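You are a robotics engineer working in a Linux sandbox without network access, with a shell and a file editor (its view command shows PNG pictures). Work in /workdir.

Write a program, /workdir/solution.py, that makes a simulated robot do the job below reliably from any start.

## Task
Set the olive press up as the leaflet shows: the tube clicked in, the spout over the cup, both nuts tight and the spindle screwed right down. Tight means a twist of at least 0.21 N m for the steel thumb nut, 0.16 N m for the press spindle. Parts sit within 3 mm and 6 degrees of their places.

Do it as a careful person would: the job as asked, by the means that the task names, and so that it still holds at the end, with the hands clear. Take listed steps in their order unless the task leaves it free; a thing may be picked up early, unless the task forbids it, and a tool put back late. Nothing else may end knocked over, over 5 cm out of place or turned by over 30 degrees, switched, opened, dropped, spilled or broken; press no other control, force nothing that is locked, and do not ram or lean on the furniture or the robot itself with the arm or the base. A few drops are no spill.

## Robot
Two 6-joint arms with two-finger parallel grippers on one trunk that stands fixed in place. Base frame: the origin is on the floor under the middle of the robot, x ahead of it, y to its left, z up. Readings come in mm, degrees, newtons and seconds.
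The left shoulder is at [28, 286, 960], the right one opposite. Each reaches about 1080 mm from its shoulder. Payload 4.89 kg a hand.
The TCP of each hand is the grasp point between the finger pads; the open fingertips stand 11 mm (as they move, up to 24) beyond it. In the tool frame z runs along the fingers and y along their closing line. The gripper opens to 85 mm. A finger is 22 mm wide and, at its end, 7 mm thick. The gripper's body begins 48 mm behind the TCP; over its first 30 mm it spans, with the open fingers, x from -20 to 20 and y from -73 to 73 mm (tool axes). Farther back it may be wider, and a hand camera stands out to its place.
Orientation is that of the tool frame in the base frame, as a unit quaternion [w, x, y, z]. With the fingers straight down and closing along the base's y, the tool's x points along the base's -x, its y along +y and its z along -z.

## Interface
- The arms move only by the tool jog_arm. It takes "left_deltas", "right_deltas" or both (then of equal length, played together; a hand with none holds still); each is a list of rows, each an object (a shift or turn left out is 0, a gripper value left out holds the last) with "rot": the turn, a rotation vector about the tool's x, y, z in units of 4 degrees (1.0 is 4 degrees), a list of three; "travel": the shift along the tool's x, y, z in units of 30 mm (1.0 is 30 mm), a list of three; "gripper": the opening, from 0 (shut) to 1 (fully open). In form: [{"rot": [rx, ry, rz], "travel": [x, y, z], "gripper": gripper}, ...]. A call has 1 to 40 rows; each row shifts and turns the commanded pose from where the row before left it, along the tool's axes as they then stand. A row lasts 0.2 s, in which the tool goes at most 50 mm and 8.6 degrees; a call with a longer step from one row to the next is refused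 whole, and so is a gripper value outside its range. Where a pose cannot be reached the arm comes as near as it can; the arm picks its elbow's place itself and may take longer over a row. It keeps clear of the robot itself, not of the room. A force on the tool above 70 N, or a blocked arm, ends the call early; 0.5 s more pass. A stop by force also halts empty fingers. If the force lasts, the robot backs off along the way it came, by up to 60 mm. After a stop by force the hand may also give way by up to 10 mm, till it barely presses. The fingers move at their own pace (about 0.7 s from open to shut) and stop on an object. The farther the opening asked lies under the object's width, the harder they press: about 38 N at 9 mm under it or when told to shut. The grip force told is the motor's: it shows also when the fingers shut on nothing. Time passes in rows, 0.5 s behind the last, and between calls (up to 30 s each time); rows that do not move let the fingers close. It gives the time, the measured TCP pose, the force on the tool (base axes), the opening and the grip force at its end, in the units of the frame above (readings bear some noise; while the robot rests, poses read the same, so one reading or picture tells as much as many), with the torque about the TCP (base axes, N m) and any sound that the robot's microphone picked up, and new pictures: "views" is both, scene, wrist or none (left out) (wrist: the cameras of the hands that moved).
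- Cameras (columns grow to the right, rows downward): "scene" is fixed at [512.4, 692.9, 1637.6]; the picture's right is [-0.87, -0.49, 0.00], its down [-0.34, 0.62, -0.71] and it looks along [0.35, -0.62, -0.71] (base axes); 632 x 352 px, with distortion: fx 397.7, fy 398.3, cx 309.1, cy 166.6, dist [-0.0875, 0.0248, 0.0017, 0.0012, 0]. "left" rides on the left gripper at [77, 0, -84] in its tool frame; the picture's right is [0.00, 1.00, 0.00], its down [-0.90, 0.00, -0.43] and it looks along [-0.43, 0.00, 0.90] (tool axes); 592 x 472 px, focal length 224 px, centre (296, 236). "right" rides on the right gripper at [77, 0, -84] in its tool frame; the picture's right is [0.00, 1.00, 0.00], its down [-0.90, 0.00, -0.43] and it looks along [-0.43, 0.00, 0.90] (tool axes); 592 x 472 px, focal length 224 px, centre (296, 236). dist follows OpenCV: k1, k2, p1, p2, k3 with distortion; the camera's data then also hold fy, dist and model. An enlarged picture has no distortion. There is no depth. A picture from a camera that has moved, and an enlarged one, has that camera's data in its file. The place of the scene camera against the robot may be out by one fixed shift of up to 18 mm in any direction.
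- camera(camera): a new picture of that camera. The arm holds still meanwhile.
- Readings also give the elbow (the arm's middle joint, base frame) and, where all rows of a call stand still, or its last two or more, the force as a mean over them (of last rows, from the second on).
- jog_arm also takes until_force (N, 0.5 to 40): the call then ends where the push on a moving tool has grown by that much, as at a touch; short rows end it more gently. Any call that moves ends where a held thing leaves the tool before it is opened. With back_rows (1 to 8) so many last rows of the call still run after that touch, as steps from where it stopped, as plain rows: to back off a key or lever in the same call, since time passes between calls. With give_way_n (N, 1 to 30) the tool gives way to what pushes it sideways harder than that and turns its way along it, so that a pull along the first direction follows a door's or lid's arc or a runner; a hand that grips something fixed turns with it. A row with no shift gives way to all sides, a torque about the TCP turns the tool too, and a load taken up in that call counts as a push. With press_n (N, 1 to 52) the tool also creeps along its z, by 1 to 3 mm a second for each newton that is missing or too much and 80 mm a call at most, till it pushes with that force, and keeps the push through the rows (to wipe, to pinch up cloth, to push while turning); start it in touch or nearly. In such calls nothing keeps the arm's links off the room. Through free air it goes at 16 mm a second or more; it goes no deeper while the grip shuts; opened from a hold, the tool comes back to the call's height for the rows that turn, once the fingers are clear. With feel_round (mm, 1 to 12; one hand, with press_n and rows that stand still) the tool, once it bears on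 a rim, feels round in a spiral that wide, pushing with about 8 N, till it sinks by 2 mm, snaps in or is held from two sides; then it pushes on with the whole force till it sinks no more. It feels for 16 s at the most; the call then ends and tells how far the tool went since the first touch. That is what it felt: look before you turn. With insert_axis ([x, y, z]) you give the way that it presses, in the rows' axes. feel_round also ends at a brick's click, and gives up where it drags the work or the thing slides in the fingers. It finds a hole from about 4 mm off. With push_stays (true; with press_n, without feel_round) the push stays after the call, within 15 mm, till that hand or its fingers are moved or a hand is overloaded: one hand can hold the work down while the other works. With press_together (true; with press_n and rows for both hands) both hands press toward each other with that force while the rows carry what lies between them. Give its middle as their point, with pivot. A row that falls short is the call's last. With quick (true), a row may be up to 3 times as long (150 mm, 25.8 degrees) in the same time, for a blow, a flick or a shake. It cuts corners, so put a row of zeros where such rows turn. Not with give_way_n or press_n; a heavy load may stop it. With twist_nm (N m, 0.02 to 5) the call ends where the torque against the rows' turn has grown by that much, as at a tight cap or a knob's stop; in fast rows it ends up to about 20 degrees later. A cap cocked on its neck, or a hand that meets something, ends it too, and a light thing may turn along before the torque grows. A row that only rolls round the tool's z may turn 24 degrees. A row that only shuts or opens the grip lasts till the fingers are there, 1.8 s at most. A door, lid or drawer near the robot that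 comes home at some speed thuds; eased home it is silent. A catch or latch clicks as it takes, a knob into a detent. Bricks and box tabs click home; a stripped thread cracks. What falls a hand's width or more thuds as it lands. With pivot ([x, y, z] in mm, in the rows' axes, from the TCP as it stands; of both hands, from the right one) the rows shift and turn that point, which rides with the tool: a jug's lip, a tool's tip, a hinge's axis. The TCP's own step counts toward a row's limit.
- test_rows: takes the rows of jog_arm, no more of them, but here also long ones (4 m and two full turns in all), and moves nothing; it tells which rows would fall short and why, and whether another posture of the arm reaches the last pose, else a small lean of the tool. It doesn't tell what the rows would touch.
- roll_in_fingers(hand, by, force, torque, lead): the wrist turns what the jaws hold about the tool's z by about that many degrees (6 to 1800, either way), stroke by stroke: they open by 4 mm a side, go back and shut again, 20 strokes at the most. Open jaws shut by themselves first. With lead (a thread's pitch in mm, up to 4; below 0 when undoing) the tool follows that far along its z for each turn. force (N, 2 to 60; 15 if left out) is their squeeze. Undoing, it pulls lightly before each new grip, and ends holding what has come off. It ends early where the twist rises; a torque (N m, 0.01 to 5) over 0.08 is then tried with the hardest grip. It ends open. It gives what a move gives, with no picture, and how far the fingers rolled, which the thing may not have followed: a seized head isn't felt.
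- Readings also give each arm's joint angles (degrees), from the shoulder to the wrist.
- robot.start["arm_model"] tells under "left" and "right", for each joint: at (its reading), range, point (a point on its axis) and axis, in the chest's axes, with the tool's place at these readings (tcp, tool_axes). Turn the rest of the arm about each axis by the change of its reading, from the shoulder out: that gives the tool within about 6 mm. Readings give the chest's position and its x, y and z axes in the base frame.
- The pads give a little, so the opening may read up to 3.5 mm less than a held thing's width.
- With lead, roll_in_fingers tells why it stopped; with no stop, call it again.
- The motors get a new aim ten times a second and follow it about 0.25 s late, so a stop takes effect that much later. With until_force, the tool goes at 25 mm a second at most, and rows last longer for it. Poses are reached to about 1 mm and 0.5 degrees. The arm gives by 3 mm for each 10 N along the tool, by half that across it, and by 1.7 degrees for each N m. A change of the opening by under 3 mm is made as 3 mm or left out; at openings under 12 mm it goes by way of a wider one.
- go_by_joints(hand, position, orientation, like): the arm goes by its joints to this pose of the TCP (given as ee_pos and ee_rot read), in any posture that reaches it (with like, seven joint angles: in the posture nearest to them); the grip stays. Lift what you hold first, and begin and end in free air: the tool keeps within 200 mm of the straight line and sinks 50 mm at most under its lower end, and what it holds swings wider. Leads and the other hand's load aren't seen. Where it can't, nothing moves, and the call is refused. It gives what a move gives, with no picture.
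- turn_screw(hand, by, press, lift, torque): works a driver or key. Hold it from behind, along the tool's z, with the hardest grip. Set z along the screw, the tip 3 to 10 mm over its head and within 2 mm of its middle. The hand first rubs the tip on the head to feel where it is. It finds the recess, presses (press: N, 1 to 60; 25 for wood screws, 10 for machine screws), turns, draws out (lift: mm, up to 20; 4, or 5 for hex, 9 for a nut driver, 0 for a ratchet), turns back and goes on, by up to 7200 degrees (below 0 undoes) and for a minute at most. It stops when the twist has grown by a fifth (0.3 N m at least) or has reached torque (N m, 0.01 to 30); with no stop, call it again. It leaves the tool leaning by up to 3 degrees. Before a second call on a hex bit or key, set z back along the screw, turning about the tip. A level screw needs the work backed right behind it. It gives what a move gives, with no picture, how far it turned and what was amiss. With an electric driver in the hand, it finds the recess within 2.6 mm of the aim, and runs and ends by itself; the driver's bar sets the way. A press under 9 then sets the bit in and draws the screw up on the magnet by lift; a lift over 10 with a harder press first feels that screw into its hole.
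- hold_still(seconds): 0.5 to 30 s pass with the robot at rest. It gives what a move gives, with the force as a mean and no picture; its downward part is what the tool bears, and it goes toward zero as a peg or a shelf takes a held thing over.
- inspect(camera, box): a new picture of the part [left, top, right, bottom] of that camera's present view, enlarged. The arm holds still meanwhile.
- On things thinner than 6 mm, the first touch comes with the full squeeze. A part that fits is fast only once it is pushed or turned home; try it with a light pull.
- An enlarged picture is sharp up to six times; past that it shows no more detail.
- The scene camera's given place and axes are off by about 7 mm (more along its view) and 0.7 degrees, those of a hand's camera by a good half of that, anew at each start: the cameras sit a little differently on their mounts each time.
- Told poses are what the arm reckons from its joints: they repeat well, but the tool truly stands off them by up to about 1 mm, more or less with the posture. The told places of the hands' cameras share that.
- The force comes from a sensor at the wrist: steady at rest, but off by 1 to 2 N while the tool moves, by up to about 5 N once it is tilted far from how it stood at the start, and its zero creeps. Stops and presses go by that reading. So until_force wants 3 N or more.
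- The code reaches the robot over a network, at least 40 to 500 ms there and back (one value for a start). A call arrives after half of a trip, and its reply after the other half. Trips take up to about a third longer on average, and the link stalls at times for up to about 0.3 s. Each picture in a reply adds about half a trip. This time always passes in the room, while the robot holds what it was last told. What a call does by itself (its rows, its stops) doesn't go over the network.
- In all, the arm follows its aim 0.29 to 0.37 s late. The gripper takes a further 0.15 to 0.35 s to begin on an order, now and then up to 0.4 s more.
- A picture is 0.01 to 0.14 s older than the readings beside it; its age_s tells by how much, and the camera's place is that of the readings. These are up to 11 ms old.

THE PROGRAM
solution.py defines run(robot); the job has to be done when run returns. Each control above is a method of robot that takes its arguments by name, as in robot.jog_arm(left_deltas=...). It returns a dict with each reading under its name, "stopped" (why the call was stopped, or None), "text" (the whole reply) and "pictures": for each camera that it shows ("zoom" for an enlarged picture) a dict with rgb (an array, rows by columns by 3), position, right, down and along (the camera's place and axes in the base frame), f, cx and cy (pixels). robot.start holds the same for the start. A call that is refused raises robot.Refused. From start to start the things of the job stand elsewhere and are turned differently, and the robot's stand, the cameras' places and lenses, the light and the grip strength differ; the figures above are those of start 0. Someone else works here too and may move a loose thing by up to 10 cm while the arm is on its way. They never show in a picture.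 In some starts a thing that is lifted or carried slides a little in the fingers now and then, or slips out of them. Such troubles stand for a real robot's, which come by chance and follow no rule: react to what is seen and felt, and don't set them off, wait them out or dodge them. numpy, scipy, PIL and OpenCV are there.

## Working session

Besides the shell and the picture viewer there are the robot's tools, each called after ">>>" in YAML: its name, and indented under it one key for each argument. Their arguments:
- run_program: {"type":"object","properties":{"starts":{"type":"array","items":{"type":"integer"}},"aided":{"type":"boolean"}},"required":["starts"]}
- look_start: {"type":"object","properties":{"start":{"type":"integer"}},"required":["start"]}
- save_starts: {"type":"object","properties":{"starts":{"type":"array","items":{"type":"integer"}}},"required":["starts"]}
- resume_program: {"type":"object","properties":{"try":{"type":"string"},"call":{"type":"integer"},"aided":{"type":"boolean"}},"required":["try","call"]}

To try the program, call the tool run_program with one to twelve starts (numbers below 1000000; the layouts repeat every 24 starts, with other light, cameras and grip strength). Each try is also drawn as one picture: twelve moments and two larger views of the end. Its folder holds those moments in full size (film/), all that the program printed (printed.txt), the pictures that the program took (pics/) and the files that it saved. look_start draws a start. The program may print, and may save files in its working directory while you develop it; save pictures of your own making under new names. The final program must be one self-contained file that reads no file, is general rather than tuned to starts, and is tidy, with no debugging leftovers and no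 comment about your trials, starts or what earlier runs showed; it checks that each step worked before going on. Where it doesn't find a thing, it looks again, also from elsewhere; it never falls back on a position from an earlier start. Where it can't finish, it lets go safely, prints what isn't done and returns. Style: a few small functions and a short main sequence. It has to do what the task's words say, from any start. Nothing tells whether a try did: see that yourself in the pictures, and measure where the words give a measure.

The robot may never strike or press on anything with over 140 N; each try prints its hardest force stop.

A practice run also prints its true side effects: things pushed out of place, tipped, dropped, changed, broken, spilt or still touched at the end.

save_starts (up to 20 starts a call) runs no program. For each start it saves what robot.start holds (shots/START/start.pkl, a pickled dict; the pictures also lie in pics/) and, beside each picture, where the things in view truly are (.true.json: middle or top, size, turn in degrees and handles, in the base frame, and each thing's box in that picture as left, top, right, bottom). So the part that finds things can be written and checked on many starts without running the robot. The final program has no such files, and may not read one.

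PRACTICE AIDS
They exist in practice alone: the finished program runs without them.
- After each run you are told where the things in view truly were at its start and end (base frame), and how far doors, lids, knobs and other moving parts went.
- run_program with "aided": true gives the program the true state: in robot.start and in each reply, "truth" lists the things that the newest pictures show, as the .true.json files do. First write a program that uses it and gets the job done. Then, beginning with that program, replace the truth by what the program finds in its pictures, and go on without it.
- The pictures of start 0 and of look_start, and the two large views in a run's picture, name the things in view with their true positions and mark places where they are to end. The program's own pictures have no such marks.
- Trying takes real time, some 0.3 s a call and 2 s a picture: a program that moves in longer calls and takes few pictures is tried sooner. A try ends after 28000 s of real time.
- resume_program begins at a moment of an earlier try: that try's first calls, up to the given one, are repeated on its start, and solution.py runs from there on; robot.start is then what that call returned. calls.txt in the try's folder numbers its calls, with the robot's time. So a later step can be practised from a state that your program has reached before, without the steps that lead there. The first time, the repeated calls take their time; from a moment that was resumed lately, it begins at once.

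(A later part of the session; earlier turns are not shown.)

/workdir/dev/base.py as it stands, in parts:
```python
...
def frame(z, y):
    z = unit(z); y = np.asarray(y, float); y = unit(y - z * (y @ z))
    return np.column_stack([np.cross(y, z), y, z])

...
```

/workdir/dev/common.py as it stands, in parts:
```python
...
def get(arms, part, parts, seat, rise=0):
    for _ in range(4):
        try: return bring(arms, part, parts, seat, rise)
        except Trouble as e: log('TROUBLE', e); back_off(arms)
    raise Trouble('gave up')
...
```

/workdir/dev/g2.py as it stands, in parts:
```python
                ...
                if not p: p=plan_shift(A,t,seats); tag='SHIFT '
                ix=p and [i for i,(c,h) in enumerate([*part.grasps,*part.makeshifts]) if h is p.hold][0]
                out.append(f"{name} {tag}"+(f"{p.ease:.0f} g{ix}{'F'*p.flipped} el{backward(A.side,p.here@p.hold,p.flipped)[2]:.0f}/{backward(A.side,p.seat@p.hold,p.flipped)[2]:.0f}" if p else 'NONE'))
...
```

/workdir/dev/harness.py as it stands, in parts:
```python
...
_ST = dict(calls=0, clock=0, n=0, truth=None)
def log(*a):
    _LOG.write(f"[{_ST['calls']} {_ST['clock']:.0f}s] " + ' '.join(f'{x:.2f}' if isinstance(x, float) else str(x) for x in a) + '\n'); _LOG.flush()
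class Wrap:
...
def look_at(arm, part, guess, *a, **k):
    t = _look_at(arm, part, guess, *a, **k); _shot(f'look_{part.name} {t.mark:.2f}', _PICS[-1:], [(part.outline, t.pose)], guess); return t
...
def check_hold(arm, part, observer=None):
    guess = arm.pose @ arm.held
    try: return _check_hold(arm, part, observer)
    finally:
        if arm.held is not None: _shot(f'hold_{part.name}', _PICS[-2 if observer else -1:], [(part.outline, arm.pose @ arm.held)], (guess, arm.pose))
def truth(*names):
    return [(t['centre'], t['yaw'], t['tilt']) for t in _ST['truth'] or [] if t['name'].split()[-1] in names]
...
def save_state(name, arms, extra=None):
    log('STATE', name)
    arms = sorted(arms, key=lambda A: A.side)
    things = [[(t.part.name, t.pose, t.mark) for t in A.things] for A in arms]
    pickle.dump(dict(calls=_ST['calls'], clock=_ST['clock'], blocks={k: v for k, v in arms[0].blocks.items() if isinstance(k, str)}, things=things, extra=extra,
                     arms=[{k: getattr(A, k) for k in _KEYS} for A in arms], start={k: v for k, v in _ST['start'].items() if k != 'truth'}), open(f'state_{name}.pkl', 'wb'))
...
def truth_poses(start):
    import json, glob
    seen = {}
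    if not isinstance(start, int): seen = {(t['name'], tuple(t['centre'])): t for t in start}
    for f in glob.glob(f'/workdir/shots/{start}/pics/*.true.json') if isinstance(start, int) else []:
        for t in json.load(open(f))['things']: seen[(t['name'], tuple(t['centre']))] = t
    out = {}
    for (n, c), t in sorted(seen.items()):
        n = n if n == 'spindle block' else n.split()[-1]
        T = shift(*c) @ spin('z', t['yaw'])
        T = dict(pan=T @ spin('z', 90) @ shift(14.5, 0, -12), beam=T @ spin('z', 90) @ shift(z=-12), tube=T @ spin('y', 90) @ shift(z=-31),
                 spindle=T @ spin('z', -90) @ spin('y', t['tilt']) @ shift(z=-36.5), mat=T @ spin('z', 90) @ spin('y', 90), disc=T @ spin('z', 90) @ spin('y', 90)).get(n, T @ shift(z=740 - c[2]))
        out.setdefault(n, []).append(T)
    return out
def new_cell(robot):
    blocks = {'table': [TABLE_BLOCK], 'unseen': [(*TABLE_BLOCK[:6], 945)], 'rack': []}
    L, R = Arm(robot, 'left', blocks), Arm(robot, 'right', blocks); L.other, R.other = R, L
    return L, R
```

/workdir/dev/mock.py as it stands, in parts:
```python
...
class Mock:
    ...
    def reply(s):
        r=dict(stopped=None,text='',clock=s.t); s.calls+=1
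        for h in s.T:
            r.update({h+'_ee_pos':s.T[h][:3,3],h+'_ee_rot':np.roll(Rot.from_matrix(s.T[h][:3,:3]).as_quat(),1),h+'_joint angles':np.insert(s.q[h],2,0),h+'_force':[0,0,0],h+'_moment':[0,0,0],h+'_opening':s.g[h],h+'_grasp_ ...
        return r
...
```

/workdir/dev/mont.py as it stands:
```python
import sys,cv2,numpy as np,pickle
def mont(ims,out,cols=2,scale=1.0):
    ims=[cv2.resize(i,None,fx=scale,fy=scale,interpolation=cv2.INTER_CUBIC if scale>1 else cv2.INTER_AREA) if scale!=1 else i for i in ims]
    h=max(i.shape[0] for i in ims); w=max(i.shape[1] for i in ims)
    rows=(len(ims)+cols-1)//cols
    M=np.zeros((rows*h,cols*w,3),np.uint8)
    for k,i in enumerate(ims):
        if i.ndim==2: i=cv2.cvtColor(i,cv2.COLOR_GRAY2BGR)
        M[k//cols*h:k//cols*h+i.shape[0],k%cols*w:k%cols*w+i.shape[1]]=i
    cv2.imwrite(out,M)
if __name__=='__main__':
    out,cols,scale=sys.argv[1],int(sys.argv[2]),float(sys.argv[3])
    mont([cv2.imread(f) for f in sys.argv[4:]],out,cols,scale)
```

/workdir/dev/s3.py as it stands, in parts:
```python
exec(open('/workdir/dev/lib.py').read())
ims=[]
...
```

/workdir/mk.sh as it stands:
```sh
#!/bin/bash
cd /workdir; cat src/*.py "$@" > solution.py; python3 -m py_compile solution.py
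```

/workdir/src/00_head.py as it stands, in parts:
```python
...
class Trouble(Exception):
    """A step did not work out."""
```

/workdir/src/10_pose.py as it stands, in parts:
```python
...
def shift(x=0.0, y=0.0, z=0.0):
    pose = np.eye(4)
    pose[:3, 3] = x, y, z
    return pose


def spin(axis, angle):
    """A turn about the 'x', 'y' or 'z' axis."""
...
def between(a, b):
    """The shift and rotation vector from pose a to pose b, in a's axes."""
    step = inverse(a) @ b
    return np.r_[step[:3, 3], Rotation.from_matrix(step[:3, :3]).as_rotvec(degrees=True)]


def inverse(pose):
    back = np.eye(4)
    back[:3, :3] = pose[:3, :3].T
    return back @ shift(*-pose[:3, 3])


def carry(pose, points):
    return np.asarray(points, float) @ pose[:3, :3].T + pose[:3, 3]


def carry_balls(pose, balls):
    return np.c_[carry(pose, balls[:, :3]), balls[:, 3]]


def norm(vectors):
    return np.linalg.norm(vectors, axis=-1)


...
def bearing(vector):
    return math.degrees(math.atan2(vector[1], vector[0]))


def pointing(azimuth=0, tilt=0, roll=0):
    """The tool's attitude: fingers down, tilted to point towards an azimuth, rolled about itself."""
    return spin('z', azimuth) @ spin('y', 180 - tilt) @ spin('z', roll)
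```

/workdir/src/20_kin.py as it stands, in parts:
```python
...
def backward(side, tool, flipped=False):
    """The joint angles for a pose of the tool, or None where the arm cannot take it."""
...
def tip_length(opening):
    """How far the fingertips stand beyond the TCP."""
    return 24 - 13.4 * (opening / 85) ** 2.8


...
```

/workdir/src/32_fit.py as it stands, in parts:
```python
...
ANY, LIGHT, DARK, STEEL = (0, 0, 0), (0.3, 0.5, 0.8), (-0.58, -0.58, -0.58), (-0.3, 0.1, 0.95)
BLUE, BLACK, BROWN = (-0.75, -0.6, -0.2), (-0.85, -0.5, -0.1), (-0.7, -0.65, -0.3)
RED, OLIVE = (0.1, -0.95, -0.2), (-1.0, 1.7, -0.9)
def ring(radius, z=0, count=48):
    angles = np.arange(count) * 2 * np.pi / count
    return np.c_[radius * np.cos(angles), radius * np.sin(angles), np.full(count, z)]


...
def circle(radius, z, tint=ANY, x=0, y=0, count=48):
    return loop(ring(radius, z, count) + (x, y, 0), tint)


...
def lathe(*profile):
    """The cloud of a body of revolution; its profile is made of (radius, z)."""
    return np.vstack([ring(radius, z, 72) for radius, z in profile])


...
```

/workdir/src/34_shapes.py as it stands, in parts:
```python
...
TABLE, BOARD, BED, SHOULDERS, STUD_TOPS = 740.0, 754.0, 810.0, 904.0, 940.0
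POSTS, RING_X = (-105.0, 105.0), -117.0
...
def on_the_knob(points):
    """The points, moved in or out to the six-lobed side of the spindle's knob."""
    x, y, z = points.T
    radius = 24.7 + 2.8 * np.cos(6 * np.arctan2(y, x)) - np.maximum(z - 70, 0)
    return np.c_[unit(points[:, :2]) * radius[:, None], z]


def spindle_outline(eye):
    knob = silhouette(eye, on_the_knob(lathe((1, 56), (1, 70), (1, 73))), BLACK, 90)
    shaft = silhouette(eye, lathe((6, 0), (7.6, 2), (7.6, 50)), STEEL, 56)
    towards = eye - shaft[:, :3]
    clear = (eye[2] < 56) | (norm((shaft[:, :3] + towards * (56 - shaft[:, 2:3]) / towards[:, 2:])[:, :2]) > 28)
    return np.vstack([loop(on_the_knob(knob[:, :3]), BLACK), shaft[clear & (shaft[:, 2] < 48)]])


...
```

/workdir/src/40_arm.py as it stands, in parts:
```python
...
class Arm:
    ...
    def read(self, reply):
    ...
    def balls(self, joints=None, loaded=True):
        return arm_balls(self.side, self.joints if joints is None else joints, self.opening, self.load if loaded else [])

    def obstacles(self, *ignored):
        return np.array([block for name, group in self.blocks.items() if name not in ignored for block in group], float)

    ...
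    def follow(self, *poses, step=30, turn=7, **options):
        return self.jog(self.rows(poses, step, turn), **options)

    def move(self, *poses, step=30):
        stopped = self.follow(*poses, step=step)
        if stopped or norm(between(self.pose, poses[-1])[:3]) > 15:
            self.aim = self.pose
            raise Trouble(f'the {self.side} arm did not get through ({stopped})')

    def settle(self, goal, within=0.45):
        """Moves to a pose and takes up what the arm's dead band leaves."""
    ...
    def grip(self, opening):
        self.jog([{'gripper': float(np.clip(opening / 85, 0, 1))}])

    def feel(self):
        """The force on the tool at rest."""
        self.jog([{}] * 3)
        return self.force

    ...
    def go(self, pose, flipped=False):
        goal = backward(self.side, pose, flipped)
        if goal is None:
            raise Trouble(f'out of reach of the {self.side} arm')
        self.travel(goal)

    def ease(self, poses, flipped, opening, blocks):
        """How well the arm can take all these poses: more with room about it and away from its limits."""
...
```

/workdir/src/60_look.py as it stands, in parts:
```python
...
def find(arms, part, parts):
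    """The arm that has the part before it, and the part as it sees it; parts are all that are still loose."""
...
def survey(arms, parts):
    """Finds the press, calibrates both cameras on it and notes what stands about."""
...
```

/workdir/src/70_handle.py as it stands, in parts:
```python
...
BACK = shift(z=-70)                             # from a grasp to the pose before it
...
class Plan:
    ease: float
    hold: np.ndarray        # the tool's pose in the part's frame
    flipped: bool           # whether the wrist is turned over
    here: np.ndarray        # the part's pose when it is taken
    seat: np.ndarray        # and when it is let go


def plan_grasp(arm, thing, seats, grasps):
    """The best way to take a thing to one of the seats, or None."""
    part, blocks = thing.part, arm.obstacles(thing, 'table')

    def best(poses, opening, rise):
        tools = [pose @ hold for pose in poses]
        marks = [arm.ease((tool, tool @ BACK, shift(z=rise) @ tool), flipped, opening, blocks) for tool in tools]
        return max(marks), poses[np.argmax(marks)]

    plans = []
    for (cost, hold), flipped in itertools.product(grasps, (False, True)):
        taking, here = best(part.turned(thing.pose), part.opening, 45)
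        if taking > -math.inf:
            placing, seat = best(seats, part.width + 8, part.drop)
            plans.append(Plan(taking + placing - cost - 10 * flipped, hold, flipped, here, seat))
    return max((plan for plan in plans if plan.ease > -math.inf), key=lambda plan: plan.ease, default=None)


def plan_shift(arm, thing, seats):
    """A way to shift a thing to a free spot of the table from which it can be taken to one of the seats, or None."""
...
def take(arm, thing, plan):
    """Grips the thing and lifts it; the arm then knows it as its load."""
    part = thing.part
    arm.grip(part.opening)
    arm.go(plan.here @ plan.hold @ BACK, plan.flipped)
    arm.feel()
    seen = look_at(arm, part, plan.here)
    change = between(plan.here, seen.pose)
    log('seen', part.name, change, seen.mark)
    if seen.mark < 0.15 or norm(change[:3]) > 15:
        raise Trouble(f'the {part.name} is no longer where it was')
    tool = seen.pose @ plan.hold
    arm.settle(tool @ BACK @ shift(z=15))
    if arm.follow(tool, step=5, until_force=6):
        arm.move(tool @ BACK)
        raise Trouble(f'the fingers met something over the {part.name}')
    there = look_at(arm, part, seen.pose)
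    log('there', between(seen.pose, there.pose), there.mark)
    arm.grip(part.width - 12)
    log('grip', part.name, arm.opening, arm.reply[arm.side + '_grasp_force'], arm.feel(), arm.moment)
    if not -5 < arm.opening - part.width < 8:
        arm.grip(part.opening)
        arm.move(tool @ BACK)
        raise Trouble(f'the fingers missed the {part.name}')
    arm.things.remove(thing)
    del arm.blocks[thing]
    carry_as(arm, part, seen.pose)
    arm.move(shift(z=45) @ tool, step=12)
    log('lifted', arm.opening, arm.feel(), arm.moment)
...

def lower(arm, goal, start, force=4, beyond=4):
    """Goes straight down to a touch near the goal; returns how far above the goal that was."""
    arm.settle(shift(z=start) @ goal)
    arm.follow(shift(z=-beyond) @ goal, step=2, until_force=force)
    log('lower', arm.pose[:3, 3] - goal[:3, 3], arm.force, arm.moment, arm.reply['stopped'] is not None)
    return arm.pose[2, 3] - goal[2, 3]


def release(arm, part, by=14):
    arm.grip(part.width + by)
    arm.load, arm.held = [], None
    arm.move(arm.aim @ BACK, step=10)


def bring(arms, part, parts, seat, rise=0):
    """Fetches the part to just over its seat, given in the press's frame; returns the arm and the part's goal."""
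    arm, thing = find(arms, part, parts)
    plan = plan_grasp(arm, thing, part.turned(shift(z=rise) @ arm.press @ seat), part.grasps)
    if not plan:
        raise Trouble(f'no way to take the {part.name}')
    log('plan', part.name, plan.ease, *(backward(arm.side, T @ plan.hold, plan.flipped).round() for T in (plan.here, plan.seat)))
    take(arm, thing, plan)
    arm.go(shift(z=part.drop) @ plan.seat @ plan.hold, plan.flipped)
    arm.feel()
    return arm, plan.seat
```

View /tmp/o.jpg

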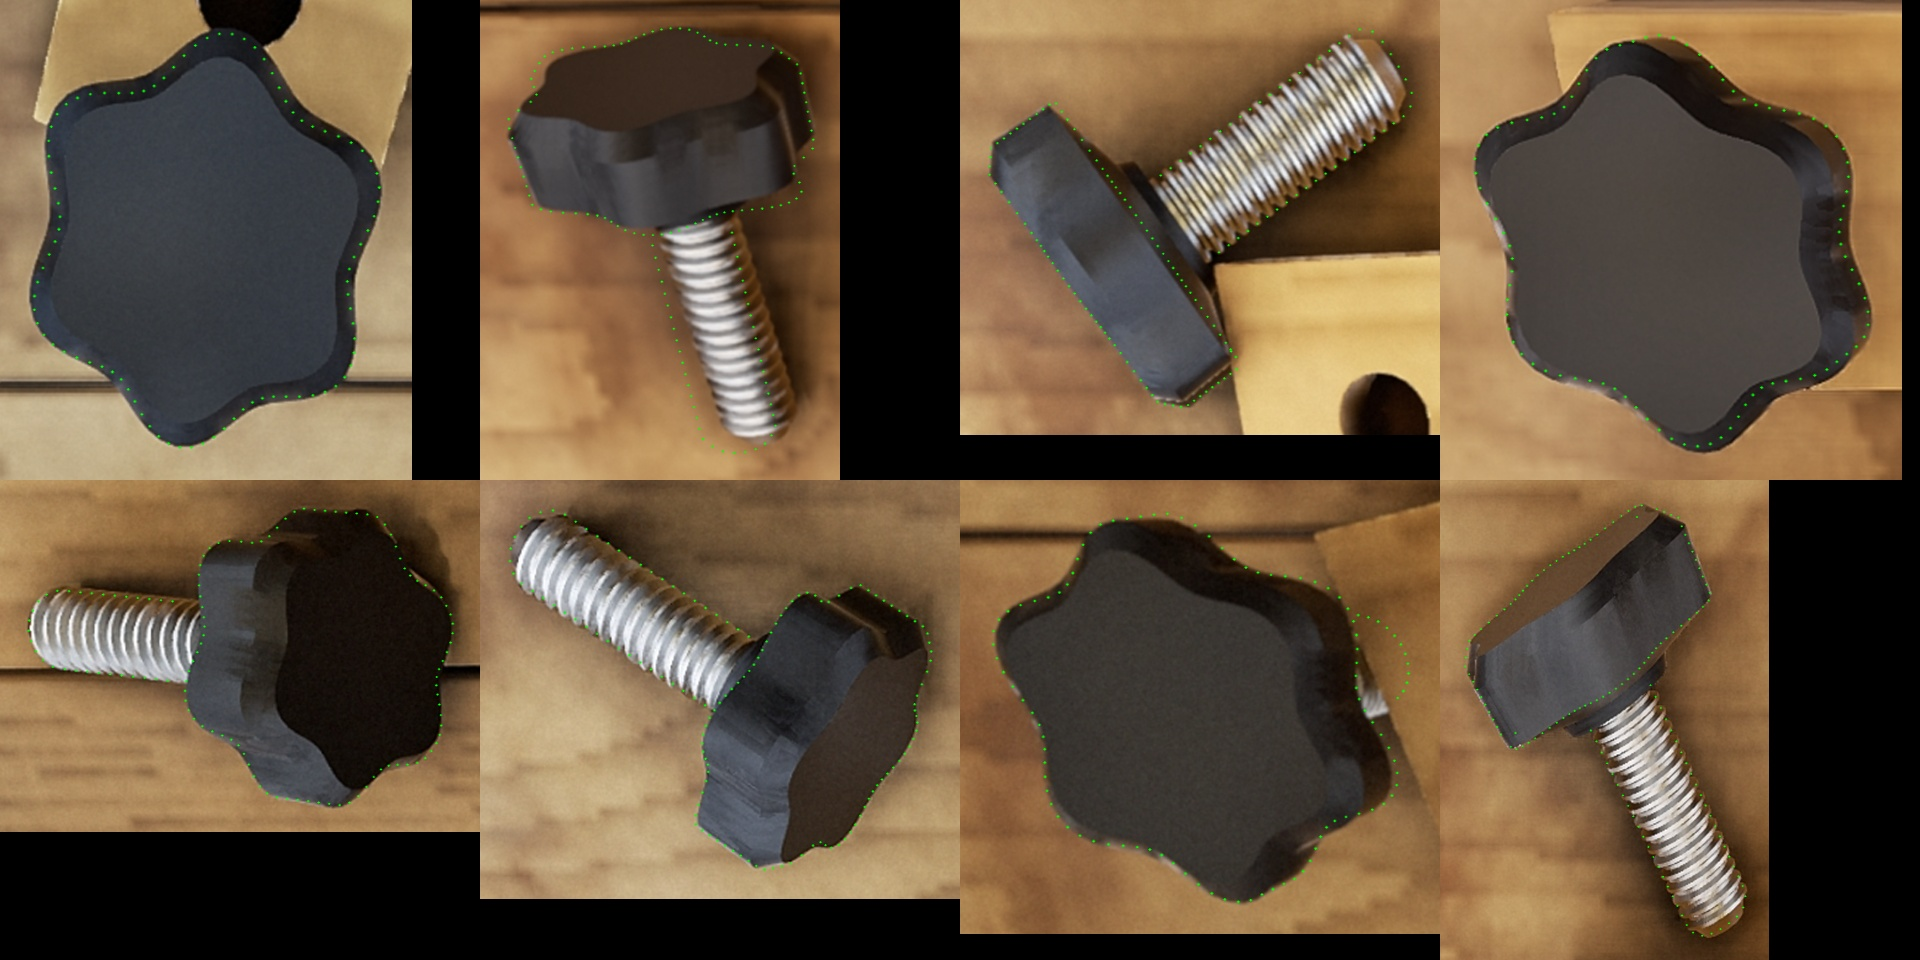

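```bash
cd /workdir && python3 - <<'E'
s=open('src/34_shapes.py').read()
s=s.replace('24.7 + 2.8 * np.cos','25.2 + 2.3 * np.cos').replace('lathe((1, 56), (1, 70), (1, 73))','lathe((1, 57), (1, 70), (1, 73))')
open('src/34_shapes.py','w').write(s)
E
cat > src/50_parts.py <<'E'
# ---------------------------------------------------------------- the parts

@dataclasses.dataclass
class Grasp:
    hold: np.ndarray        # the tool's pose in the part's frame
    width: float            # between the fingers
    cost: float


def grasp(fingertips, width, cost=0):
    """The grasp in which the fingers end at a pose in the part's frame."""
    return Grasp(fingertips @ shift(z=-tip_length(width)), width, cost)


def balls_at(points, radius):
    return np.c_[points, np.full(len(points), radius)]


@dataclasses.dataclass(eq=False)
class Part:
    name: str
    outline: object
    tint: tuple             # of its top
    balls: np.ndarray       # cover it
    rests: list             # (pose on the table with its top over the origin, yaws to try)
    grasps: list = ()
    makeshifts: list = ()   # grasps that will only do to shift it on the table
    spare: float = 24       # how much wider than the part the fingers open on their way to it
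    symmetry: int = 0       # the least turn about its axis that leaves it as it was; 0 if it is round
    drop: float = 35        # how far it goes straight down into its place
    lookalikes: list = ()   # poses in its own frame that it is easily mistaken for
    held_outline: object = None

    def turned(self, pose):
        """Poses that are all as good as this one."""
        return [pose @ spin('z', angle) @ spin('x', flip) for angle in range(0, 360, self.symmetry or 10)
                for flip in ((0, 180) if self.rests is IN_THE_RACK else (0,))]

    def aligned(self, pose, model):
        """The pose, turned about its axis as near to the model as makes no difference."""
        angle = bearing((inverse(pose) @ model)[:, 0])
        return pose @ spin('z', self.symmetry * round(angle / self.symmetry) if self.symmetry else angle)

    def blocks(self, pose):
        return [(x, y, 0, 0, 0, r, z + r) for x, y, z, r in carry_balls(pose, self.balls)]

    def bounds(self, pose):
        """The middle and the radius of a ball about it."""
        middle = (self.balls[:, :3].min(axis=0) + self.balls[:, :3].max(axis=0)) / 2
        return carry(pose, middle), np.max(norm(self.balls[:, :3] - middle) + self.balls[:, 3])


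PRESS_BALLS = np.vstack([balls_at([(0, y, z) for y in POSTS for z in range(810, 950, 15)], 14), (0, 0, 790, 90)])
UPRIGHT = [(np.eye(4), [0])]
IN_THE_RACK = [(shift(z=67) @ spin('y', -90), range(0, 180, 5))]

BED_PLATE = Part('press', bed_outline, RED, np.array([(0, 0, BED - 80, 80)]), [(shift(z=-TABLE), range(-20, 21, 4))])
STAND = Part('stand', stand_outline, DARK, balls_at([(x, y, 15) for x in (-15, 15) for y in (-15, 15)], 15), UPRIGHT)
CUP = Part('cup', cup_outline, BLUE, np.array([(0, 0, 20, 28)]), UPRIGHT, drop=45,
           grasps=[grasp(shift(z=26) @ pointing(0, tilt), 54, tilt / 5) for tilt in (0, 12, 25)])
PAN = Part('pan', pan_outline, STEEL, balls_at([*ring(64, 12, 16), (-92, 0, 10)], 13), [(np.eye(4), range(0, 360, 5))],
           symmetry=360, lookalikes=[spin('z', angle) for angle in (-9, -4.5, 4.5, 9)],
           grasps=[grasp(spin('z', angle) @ shift(73.5, 0, 8 + abs(tilt) / 6) @ pointing(90, tilt, roll), 3, abs(tilt) / 3)
                   for angle in (140, 130, 120) for tilt in (0, -20, 20) for roll in (0, 180)])
TUBE = Part('tube', tube_outline, STEEL, balls_at([(0, 0, z) for z in (11, 31, 51)], 12),
            [(shift(-31, 0, 11) @ spin('y', 90), range(0, 360, 10))], lookalikes=[shift(z=62) @ spin('x', 180)],
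            grasps=[grasp(shift(9 - 11 * math.cos(math.radians(tilt)), 0, 42) @ pointing(0, tilt, roll), 22)
                    for tilt, roll in ((45, 0), (55, 0), (62, 180), (70, 180))])
MAT = Part('mat', mat_outline, OLIVE, balls_at([*ring(54, 0, 24), *ring(30, 0, 8)], 7), IN_THE_RACK,
           grasps=[grasp(shift(x=-40) @ pointing(0, 90, roll), 10) for roll in (90, -90)])
DISC = Part('disc', disc_outline, STEEL, balls_at([*ring(56, 0, 24), *ring(30, 0, 8)], 5), IN_THE_RACK,
            lookalikes=[shift(z=-4), shift(z=4)], held_outline=disc_face,
            grasps=[grasp(shift(x=-40) @ pointing(0, 90, roll), 4) for roll in (90, -90)])
BLOCK = Part('block', block_outline, BROWN, np.vstack([balls_at(ring(50, 6, 20), 9), (0, 0, 15, 23)]), UPRIGHT,
             grasps=[grasp(shift(z=18 + tilt / 6) @ pointing(0, tilt), 46, tilt / 5) for tilt in (0, 15, 30)])
BEAM = Part('beam', beam_outline, RED, balls_at([(x, y, 12) for x in (-9, 9) for y in range(-114, 115, 19)], 13),
            [(np.eye(4), range(0, 180, 3))], spare=16, symmetry=180, drop=50,
            grasps=[grasp(shift(0, tilt / 6, 4 + tilt / 7) @ pointing(90, tilt, roll), 40, tilt / 8)
                    for tilt, roll in ((15, 0), (30, 0), (45, 0), (30, 180), (45, 180))],
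            makeshifts=[grasp(shift(0, y, 4 + abs(lean) / 2 + tilt / 7) @ spin('y', lean) @ pointing(90, tilt), 40, abs(lean) + abs(y) / 2)
                        for y in (0, -30, 30, -60, 60) for lean in (0, -8, 8, -15, 15, -21, 21) for tilt in (0, 25)])
NUT = Part('nut', nut_outline, STEEL, balls_at(ring(7, 8, 6), 9), UPRIGHT, spare=20, drop=25,
           grasps=[grasp(shift(tilt / 15, 0, 3 + tilt / 7) @ pointing(0, tilt), 30, tilt / 8) for tilt in (20, 30, 40)])
SPINDLE = Part('spindle', spindle_outline, BLACK,
               np.vstack([balls_at(ring(18, 64, 6), 10), balls_at([(0, 0, z) for z in (8, 24, 40)], 9)]),
               [(shift(z=3), range(0, 60, 10)), (shift(-55, 0, 7.5) @ spin('y', 74), range(0, 360, 8))],
               spare=20, symmetry=60, lookalikes=[spin('z', angle) for angle in (20, 40)],
               grasps=[grasp(shift(z=z) @ pointing(0, tilt, roll) @ shift(z=14), 48, tilt / 10 + 2 * (z - 65))
                       for z in (65, 70) for tilt in (28, 40, 55, 70, 85) for roll in (0, 180)],
               makeshifts=[grasp(shift(z=z) @ pointing(0, 90, roll) @ shift(z=6), 16) for z in (40, 25) for roll in (0, 180)])
E
python3 - <<'E'
s=open('/workdir/src/70_handle.py').read()
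s=s.replace("    hold: np.ndarray        # the tool's pose in the part's frame\n","    grasp: Grasp\n")
s=s.replace("tools = [pose @ hold for pose in poses]","tools = [pose @ way.hold for pose in poses]")
s=s.replace("for (cost, hold), flipped in","for way, flipped in").replace("part.opening, 45)","way.width + part.spare, 45)").replace("best(seats, part.width + 8","best(seats, way.width + 8")
s=s.replace("- cost - 10 * flipped, hold,","- way.cost - 10 * flipped, way,")
s=s.replace("plan.hold","plan.grasp.hold").replace("part.opening","plan.grasp.width + part.spare").replace("arm.grip(part.width - 12)","arm.grip(plan.grasp.width - 12)").replace("arm.opening - part.width","arm.opening - plan.grasp.width")
s=s.replace("def release(arm, part, by=14):\n    arm.grip(part.width + by)","def release(arm, by=14):\n    arm.grip(arm.opening + by)")
open('/workdir/src/70_handle.py','w').write(s)
s=open('/workdir/dev/g2.py').read()
s=s.replace("for i,(c,h) in enumerate([*part.grasps,*part.makeshifts]) if h is p.hold","for i,h in enumerate([*part.grasps,*part.makeshifts]) if h is p.grasp").replace("p.hold","p.grasp.hold")
open('/workdir/dev/g2.py','w').write(s)
E
time python3 dev/g2.py beam spindle; grep -n -i -E "beam|leaflet|^[0-9]|start" tab.txt | sed -n 25,30p
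```

```text
0 beam SHIFT 86 g12 el31/97; spindle 108 g0 el114/58
1 beam 90 g1 el59/31; spindle 103 g1 el113/55
2 beam SHIFT 93 g7 el32/87; spindle 105 g2 el119/54
3 beam 85 g1 el38/31; spindle 105 g4 el55/76
4 beam SHIFT 79 g15 el27/98; spindle 96 g4 el101/70
5 beam 86 g1 el42/39; spindle 103 g1 el106/49
6 beam 92 g1 el54/39; spindle 104 g0 el69/51
7 beam SHIFT 83 g16 el46/103; spindle 102 g8 el55/74
8 beam SHIFT 60 g28 el41/101; spindle SHIFT NONE
9 beam 87 g1 el42/31; spindle 104 g0 el55/58
10 beam 73 g4 el37/35; spindle 108 g0 el104/64
11 beam 86 g1 el38/39; spindle 107 g2 el59/62
12 beam 89 g1 el52/39; spindle 101 g2 el111/62
13 beam 87 g1 el61/31; spindle 101 g4 el59/76
14 beam 94 g1 el49/45; spindle 106 g2 el73/54
15 beam 90 g1 el70/39; spindle 102 g0 el89/51
16 beam 90 g1 el47/39; spindle 101 g6 el71/72
17 beam SHIFT 84 g11 el25/93; spindle 106 g2 el58/62
18 beam 89 g1 el51/39; spindle 103 g6 el73/72
19 beam 74 g4 el42/35; spindle 107 g0 el104/64
20 beam SHIFT 85 g10 el17/67; spindle SHIFT NONE
21 beam 86 g1 el57/31; spindle 104 g4 el66/76
22 beam 85 g1 el43/31; spindle 107 g0 el75/58
23 beam SHIFT 70 g15 el42/98; spindle 101 g2 el126/54
real	0m7.904s
user	0m7.255s
sys	0m0.194s
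```

```bash
cd /workdir && cat > dev/g3.py <<'E'
exec(open('/workdir/dev/lib.py').read())
ims=[]
for s in map(int,sys.argv[1:]):
    tp=truth_poses(s); im=np.full((600,600,3),255,np.uint8); c=tp['spindle'][0]@shift(z=36); c=c[:2,3]
    U=lambda p:(int(300-(p[1]-c[1])*2.5),int(300-(p[0]-c[0])*2.5))
    for n,Ts in tp.items():
        part=STAND if n=='spindle block' else globals().get(n.upper())
        if not isinstance(part,Part): continue
        for T in Ts:
            for b in carry_balls(T,part.balls): cv2.circle(im,U(b),int(b[3]*2.5),(0,0,200) if n=='spindle' else (0,0,0),1)
            cv2.putText(im,n,U(T[:3,3]),0,.5,(200,0,0))
    T=tp['spindle'][0]
    for p in carry(T,on_the_knob(lathe((1,57),(1,73)))): cv2.circle(im,U(p),1,(0,150,0),-1)
    ims.append(im)
mont(ims,'/tmp/o.jpg',3)
E
python3 dev/g3.py 8 20 4
```

```text
(no output)
```

View /tmp/o.jpg

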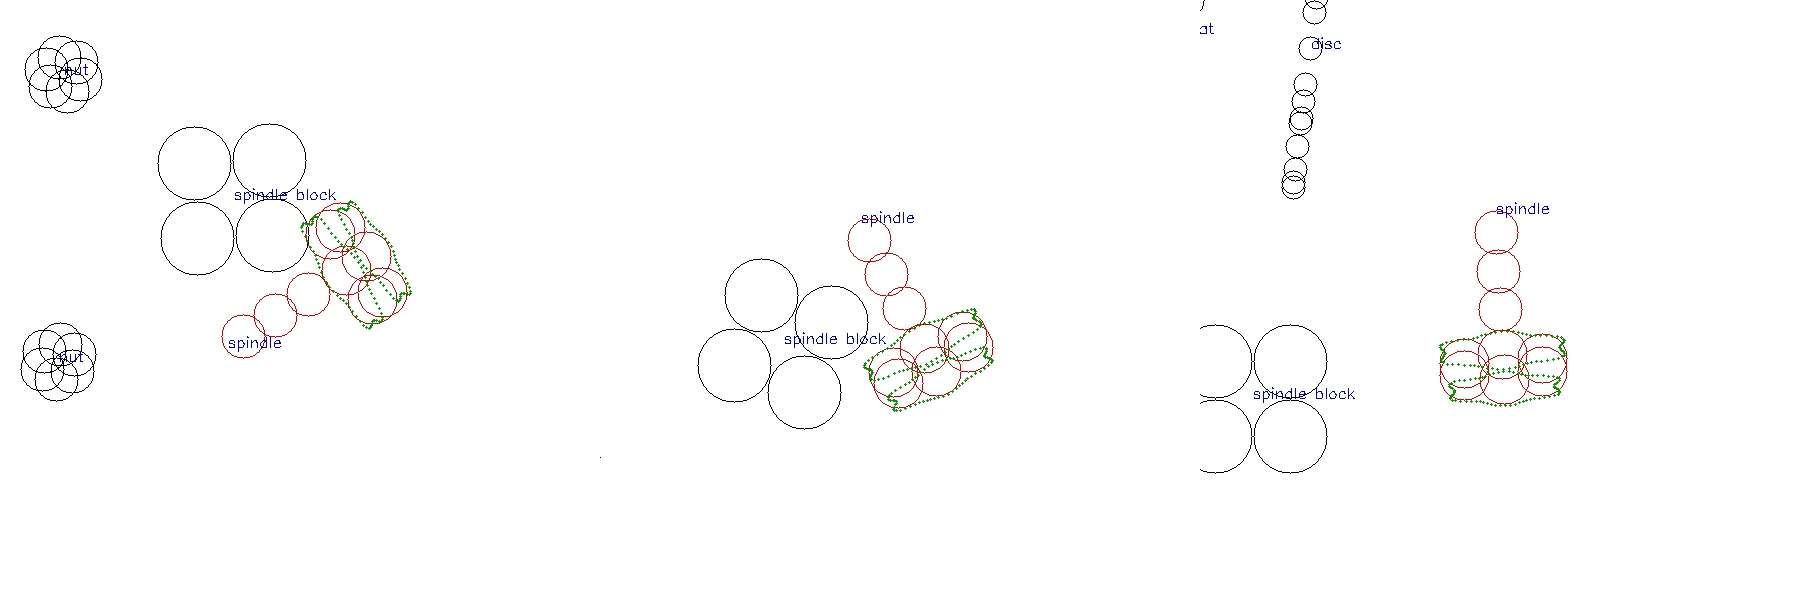

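```bash
cd /workdir && python3 - <<'E'
s=open('src/50_parts.py').read()
s=s.replace("makeshifts=[grasp(shift(z=z) @ pointing(0, 90, roll) @ shift(z=6), 16) for z in (40, 25) for roll in (0, 180)])","makeshifts=[grasp(shift(-12, 0, 65) @ pointing(0, 90, roll), 16) for roll in (90, -90)])")
open('src/50_parts.py','w').write(s)
E
python3 dev/g2.py spindle | grep -E "SHIFT|NONE"; grep -c . runs/021_start0/calls.txt; tail -5 runs/021_start0/calls.txt; tail -30 runs/021_start0/log.txt
```

```text
8 spindle SHIFT 100 g21 el120/73
20 spindle SHIFT 86 g20 el75/73
381
377 773.1 s inspect
378 779.1 s inspect
379 780.6 s jog_arm
380 780.9 s inspect
381 786.7 s inspect
[324 678s] hold mat [ 3.96 -0.09  5.14  0.02  0.79  0.01] 0.77
[324 678s] STATE over_layer4
[327 683s] lower [0.41 0.17 0.09] [-0.4 -0.6 -1.7] [ 0.13 -0.3   0.09] False
[329 683s] hold mat [-0.77 -0.08 -0.35 -0.03  0.57  0.09] 0.73
[331 687s] layer 4 [([855.0, -52.0, 822.0], -87.0, 0), ([868.0, -52.0, 853.0], 75.0, 180), ([868.0, -53.0, 843.0], 63.0, 180), ([871.0, -53.0, 829.0], 37.0, 0), ([869.0, -52.0, 819.0], 0.0, 0), ([870.0, -52.0, 846.0], -176.0, 0)]
[331 687s] STATE layer4
[338 703s] round right spindle [ 727. -476.] 0.69; nut [ 724. -403.] 0.66; nut [ 658. -438.] 0.65; block [ 708. -280.] 0.47; stand [ 893. -480.] 0.23;
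[339 703s] closer block [ 708.62 -280.5   740.  ] 0.7480922
[339 703s] plan block 101.21 [  1.  36. 107. 158.  90.   1.] [ 15.  53.  54. 121.  89.  -4.]
[343 713s] seen block [-2.81  2.74 -0.    0.   -0.   -0.  ] 0.7624854
[350 723s] there [ 0.09 -0.02 -0.    0.   -0.   -0.  ] 0.6469377
[352 726s] grip block 46.80 38.10 [-0.7  0.   1.1] [ 0.   -0.11  0.03]
[354 729s] lifted 46.80 [-0.5 -0.3 -1.6] [ 0.06 -0.12  0.03]
[358 735s] hold block [ 0.73  0.88  0.79 -1.57 -1.64 -6.28] 0.65
[358 735s] STATE over_block
[363 745s] lower [ 0.22  0.19 -0.04] [ 0.  -0.1 -0.7] [ 0.04 -0.01  0.03] True
[366 748s] placed [-2.  -0.5  0.   0.   0.   0. ] 0.52985466 [([855.0, -52.0, 822.0], -87.0, 0), ([869.0, -52.0, 853.0], 75.0, 180), ([869.0, -52.0, 843.0], 63.0, 180), ([868.0, -52.0, 836.0], -16.0, 0), ([871.0, -53.0, 829.0], 37.0, 0), ([869.0, -52.0, 819.0], 0.0, 0), ([871.0, -51.0, 876.0], -109.0, 0), ([870.0, -51.0, 846.0], -172.0, 1)]
[366 748s] STATE block
[370 757s] round left beam [1029.  297.] 0.88; spindle [935. 612.] 0.15;
[371 757s] closer beam [1028.74  296.91  740.  ] 0.8008299
[371 757s] TROUBLE no way to take the beam
[374 766s] round left beam [1029.  297.] 0.87;
[375 766s] closer beam [1028.9   296.76  740.  ] 0.80497926
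[375 766s] TROUBLE no way to take the beam
[377 773s] round left beam [1029.  297.] 0.88; spindle [935. 612.] 0.17;
[378 773s] closer beam [1028.88  296.73  740.  ] 0.80912864
[378 773s] TROUBLE no way to take the beam
[380 781s] round left beam [1029.  297.] 0.88; spindle [935. 612.] 0.18;
[381 781s] closer beam [1028.87  296.74  740.  ] 0.80912864
[381 781s] TROUBLE no way to take the beam
```

```bash
cd /workdir && python3 - <<'E'
s=open('src/70_handle.py').read()
a=s.index('def lower(')
s=s[:a]+'''def lower(arm, goal, start, force=4, beyond=4):
    """Takes the held part straight down to a touch near its goal; returns how far above the goal that was."""
    tool = goal @ inverse(arm.held)
    arm.settle(shift(z=start) @ tool)
    arm.follow(shift(z=-beyond) @ tool, step=2, until_force=force)
    log('lower', arm.pose[:3, 3] - tool[:3, 3], arm.force, arm.moment, arm.reply['stopped'] is not None)
    return arm.pose[2, 3] - tool[2, 3]


def release(arm, by=14):
    arm.grip(arm.opening + by)
    arm.load, arm.held = [], None
    arm.move(arm.aim @ BACK, step=10)


def carry_over(arm, thing, plan):
    log('plan', thing.part.name, plan.ease, *(backward(arm.side, T @ plan.grasp.hold, plan.flipped).round() for T in (plan.here, plan.seat)))
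    take(arm, thing, plan)
    arm.go(shift(z=thing.part.drop) @ plan.seat @ plan.grasp.hold, plan.flipped)
    arm.feel()


def bring(arms, part, loose, seat):
    """Fetches the part to just over its seat, given in the press's frame; returns the arm and the part's goal."""
    for _ in range(3):
        arm, thing = find(arms, part, loose)
        seats = part.turned(arm.press @ seat)
        direct = plan_grasp(arm, thing, seats, part.grasps)
        plan = direct or plan_shift(arm, thing, seats)
        if not plan:
            break
        carry_over(arm, thing, plan)
        if direct:
            return arm, plan.seat
        check_hold(arm, part)
        lower(arm, plan.seat, part.drop, beyond=8)
        release(arm)
    raise Trouble(f'no way to take the {part.name}')


'''
s=s.replace("seen = look_at(arm, part, plan.here)\n","seen = look_at(arm, part, plan.here, [other for other in part.lookalikes if other[2, 2] > 0])\n")
open('src/70_handle.py','w').write(s)
E
cat > dev/common.py <<'E'
def back_off(arms):
    for A in arms:
        if A.held is not None or A.pose[2, 3] < 900:
            A.load, A.held = [], None
            A.grip(A.opening + 20); A.move(shift(z=60) @ A.pose)
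def get(arms, part, parts, seat):
    for _ in range(4):
        try: return bring(arms, part, parts, seat)
        except Trouble as e: log('TROUBLE', e, [(t['name'], t['centre'], t['tilt']) for t in _ST['truth'] or [] if part.name in t['name']]); back_off(arms)
    raise Trouble('gave up')
def done(arms, A, part, parts, goal, name=None):
    A.blocks[name or part.name] = part.blocks(goal); parts.remove(part)
    save_state(name or part.name, arms, [p.name for p in parts])
def click(A, top):
    blocks = A.obstacles('tube', 'table')
    tools = [top @ pointing(az, tilt) @ shift(-11, 0, -24) for az in range(-60, 61, 15) for tilt in (15, 25, 35)]
    tool = max(tools, key=lambda T: A.ease([T, shift(z=25) @ T], False, 0, blocks))
    A.go(shift(z=25) @ tool); A.grip(0)
    A.settle(shift(z=8) @ tool)
    log('click from', A.joints, tool[:3, 2], A.feel())
    for depth in range(0, 48, 4):
        A.follow(shift(z=-depth) @ tool)
        log('  push', depth, A.pose[2, 3] - tool[2, 3], A.force)
        if 'snap' in A.sounds or A.force[2] > 55: break
    A.move(shift(z=30) @ tool, step=10)
E
cat > dev/t8.py <<'E'
def run(robot):
    robot = Wrap(robot)
    L, R = new_cell(robot); arms = (R, L)
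    parts = [CUP, PAN, TUBE, MAT, MAT, DISC, MAT, MAT, BLOCK, BEAM, NUT, NUT, SPINDLE]
    survey(arms, parts)
    save_state('cal', arms)
    for part, seat in ((CUP, shift(RING_X, 0, BOARD)), (PAN, shift(0, 0, BED)), (TUBE, shift(0, 0, BED + 3))):
        A, goal = get(arms, part, parts, seat)
        check_hold(A, part, A.other if part is TUBE else None)
        lower(A, goal, 22 if part is TUBE else 12)
        release(A)
        t = look_at(A, part, goal); log('placed', between(goal, t.pose), t.mark, truth(part.name))
        if part is TUBE:
            A.blocks['tube'] = TUBE.blocks(goal); click(A, A.press @ shift(z=878))
        done(arms, A, part, parts, goal)
    top = 814
    for k, part in enumerate((MAT, MAT, DISC, MAT, MAT)):
        z = max(860, top + 25)
        A, goal = get(arms, part, parts, shift(z=z))
        check_hold(A, part, A.other)
        lower(A, goal, 890 - z, beyond=0)
        release(A, 8)
        log('layer', k, truth(part.name, 'pan'))
        top += 10 if part is MAT else 4
        done(arms, A, part, parts, A.press @ shift(z=top - 7), f'layer{k}')
    part = BLOCK
    A, goal = get(arms, part, parts, shift(z=top))
    check_hold(A, part, A.other)
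    lower(A, goal, 24)
    release(A)
    t = look_at(A, part, goal); log('placed', between(goal, t.pose), t.mark, truth(part.name, 'pan'))
    done(arms, A, part, parts, goal)
    part = BEAM
    A, goal = get(arms, part, parts, shift(z=SHOULDERS))
    check_hold(A, part, A.other)
    save_state('over_beam', arms, goal)
    h = lower(A, goal, 42)
    log(truth('beam'))
    if h > 3: return
    release(A)
    t = look_at(A, part, goal); log('placed', between(goal, t.pose), t.mark, truth(part.name))
    done(arms, A, part, parts, goal)
E
./mk.sh dev/harness.py dev/common.py dev/t8.py
```

```text
(no output)
```

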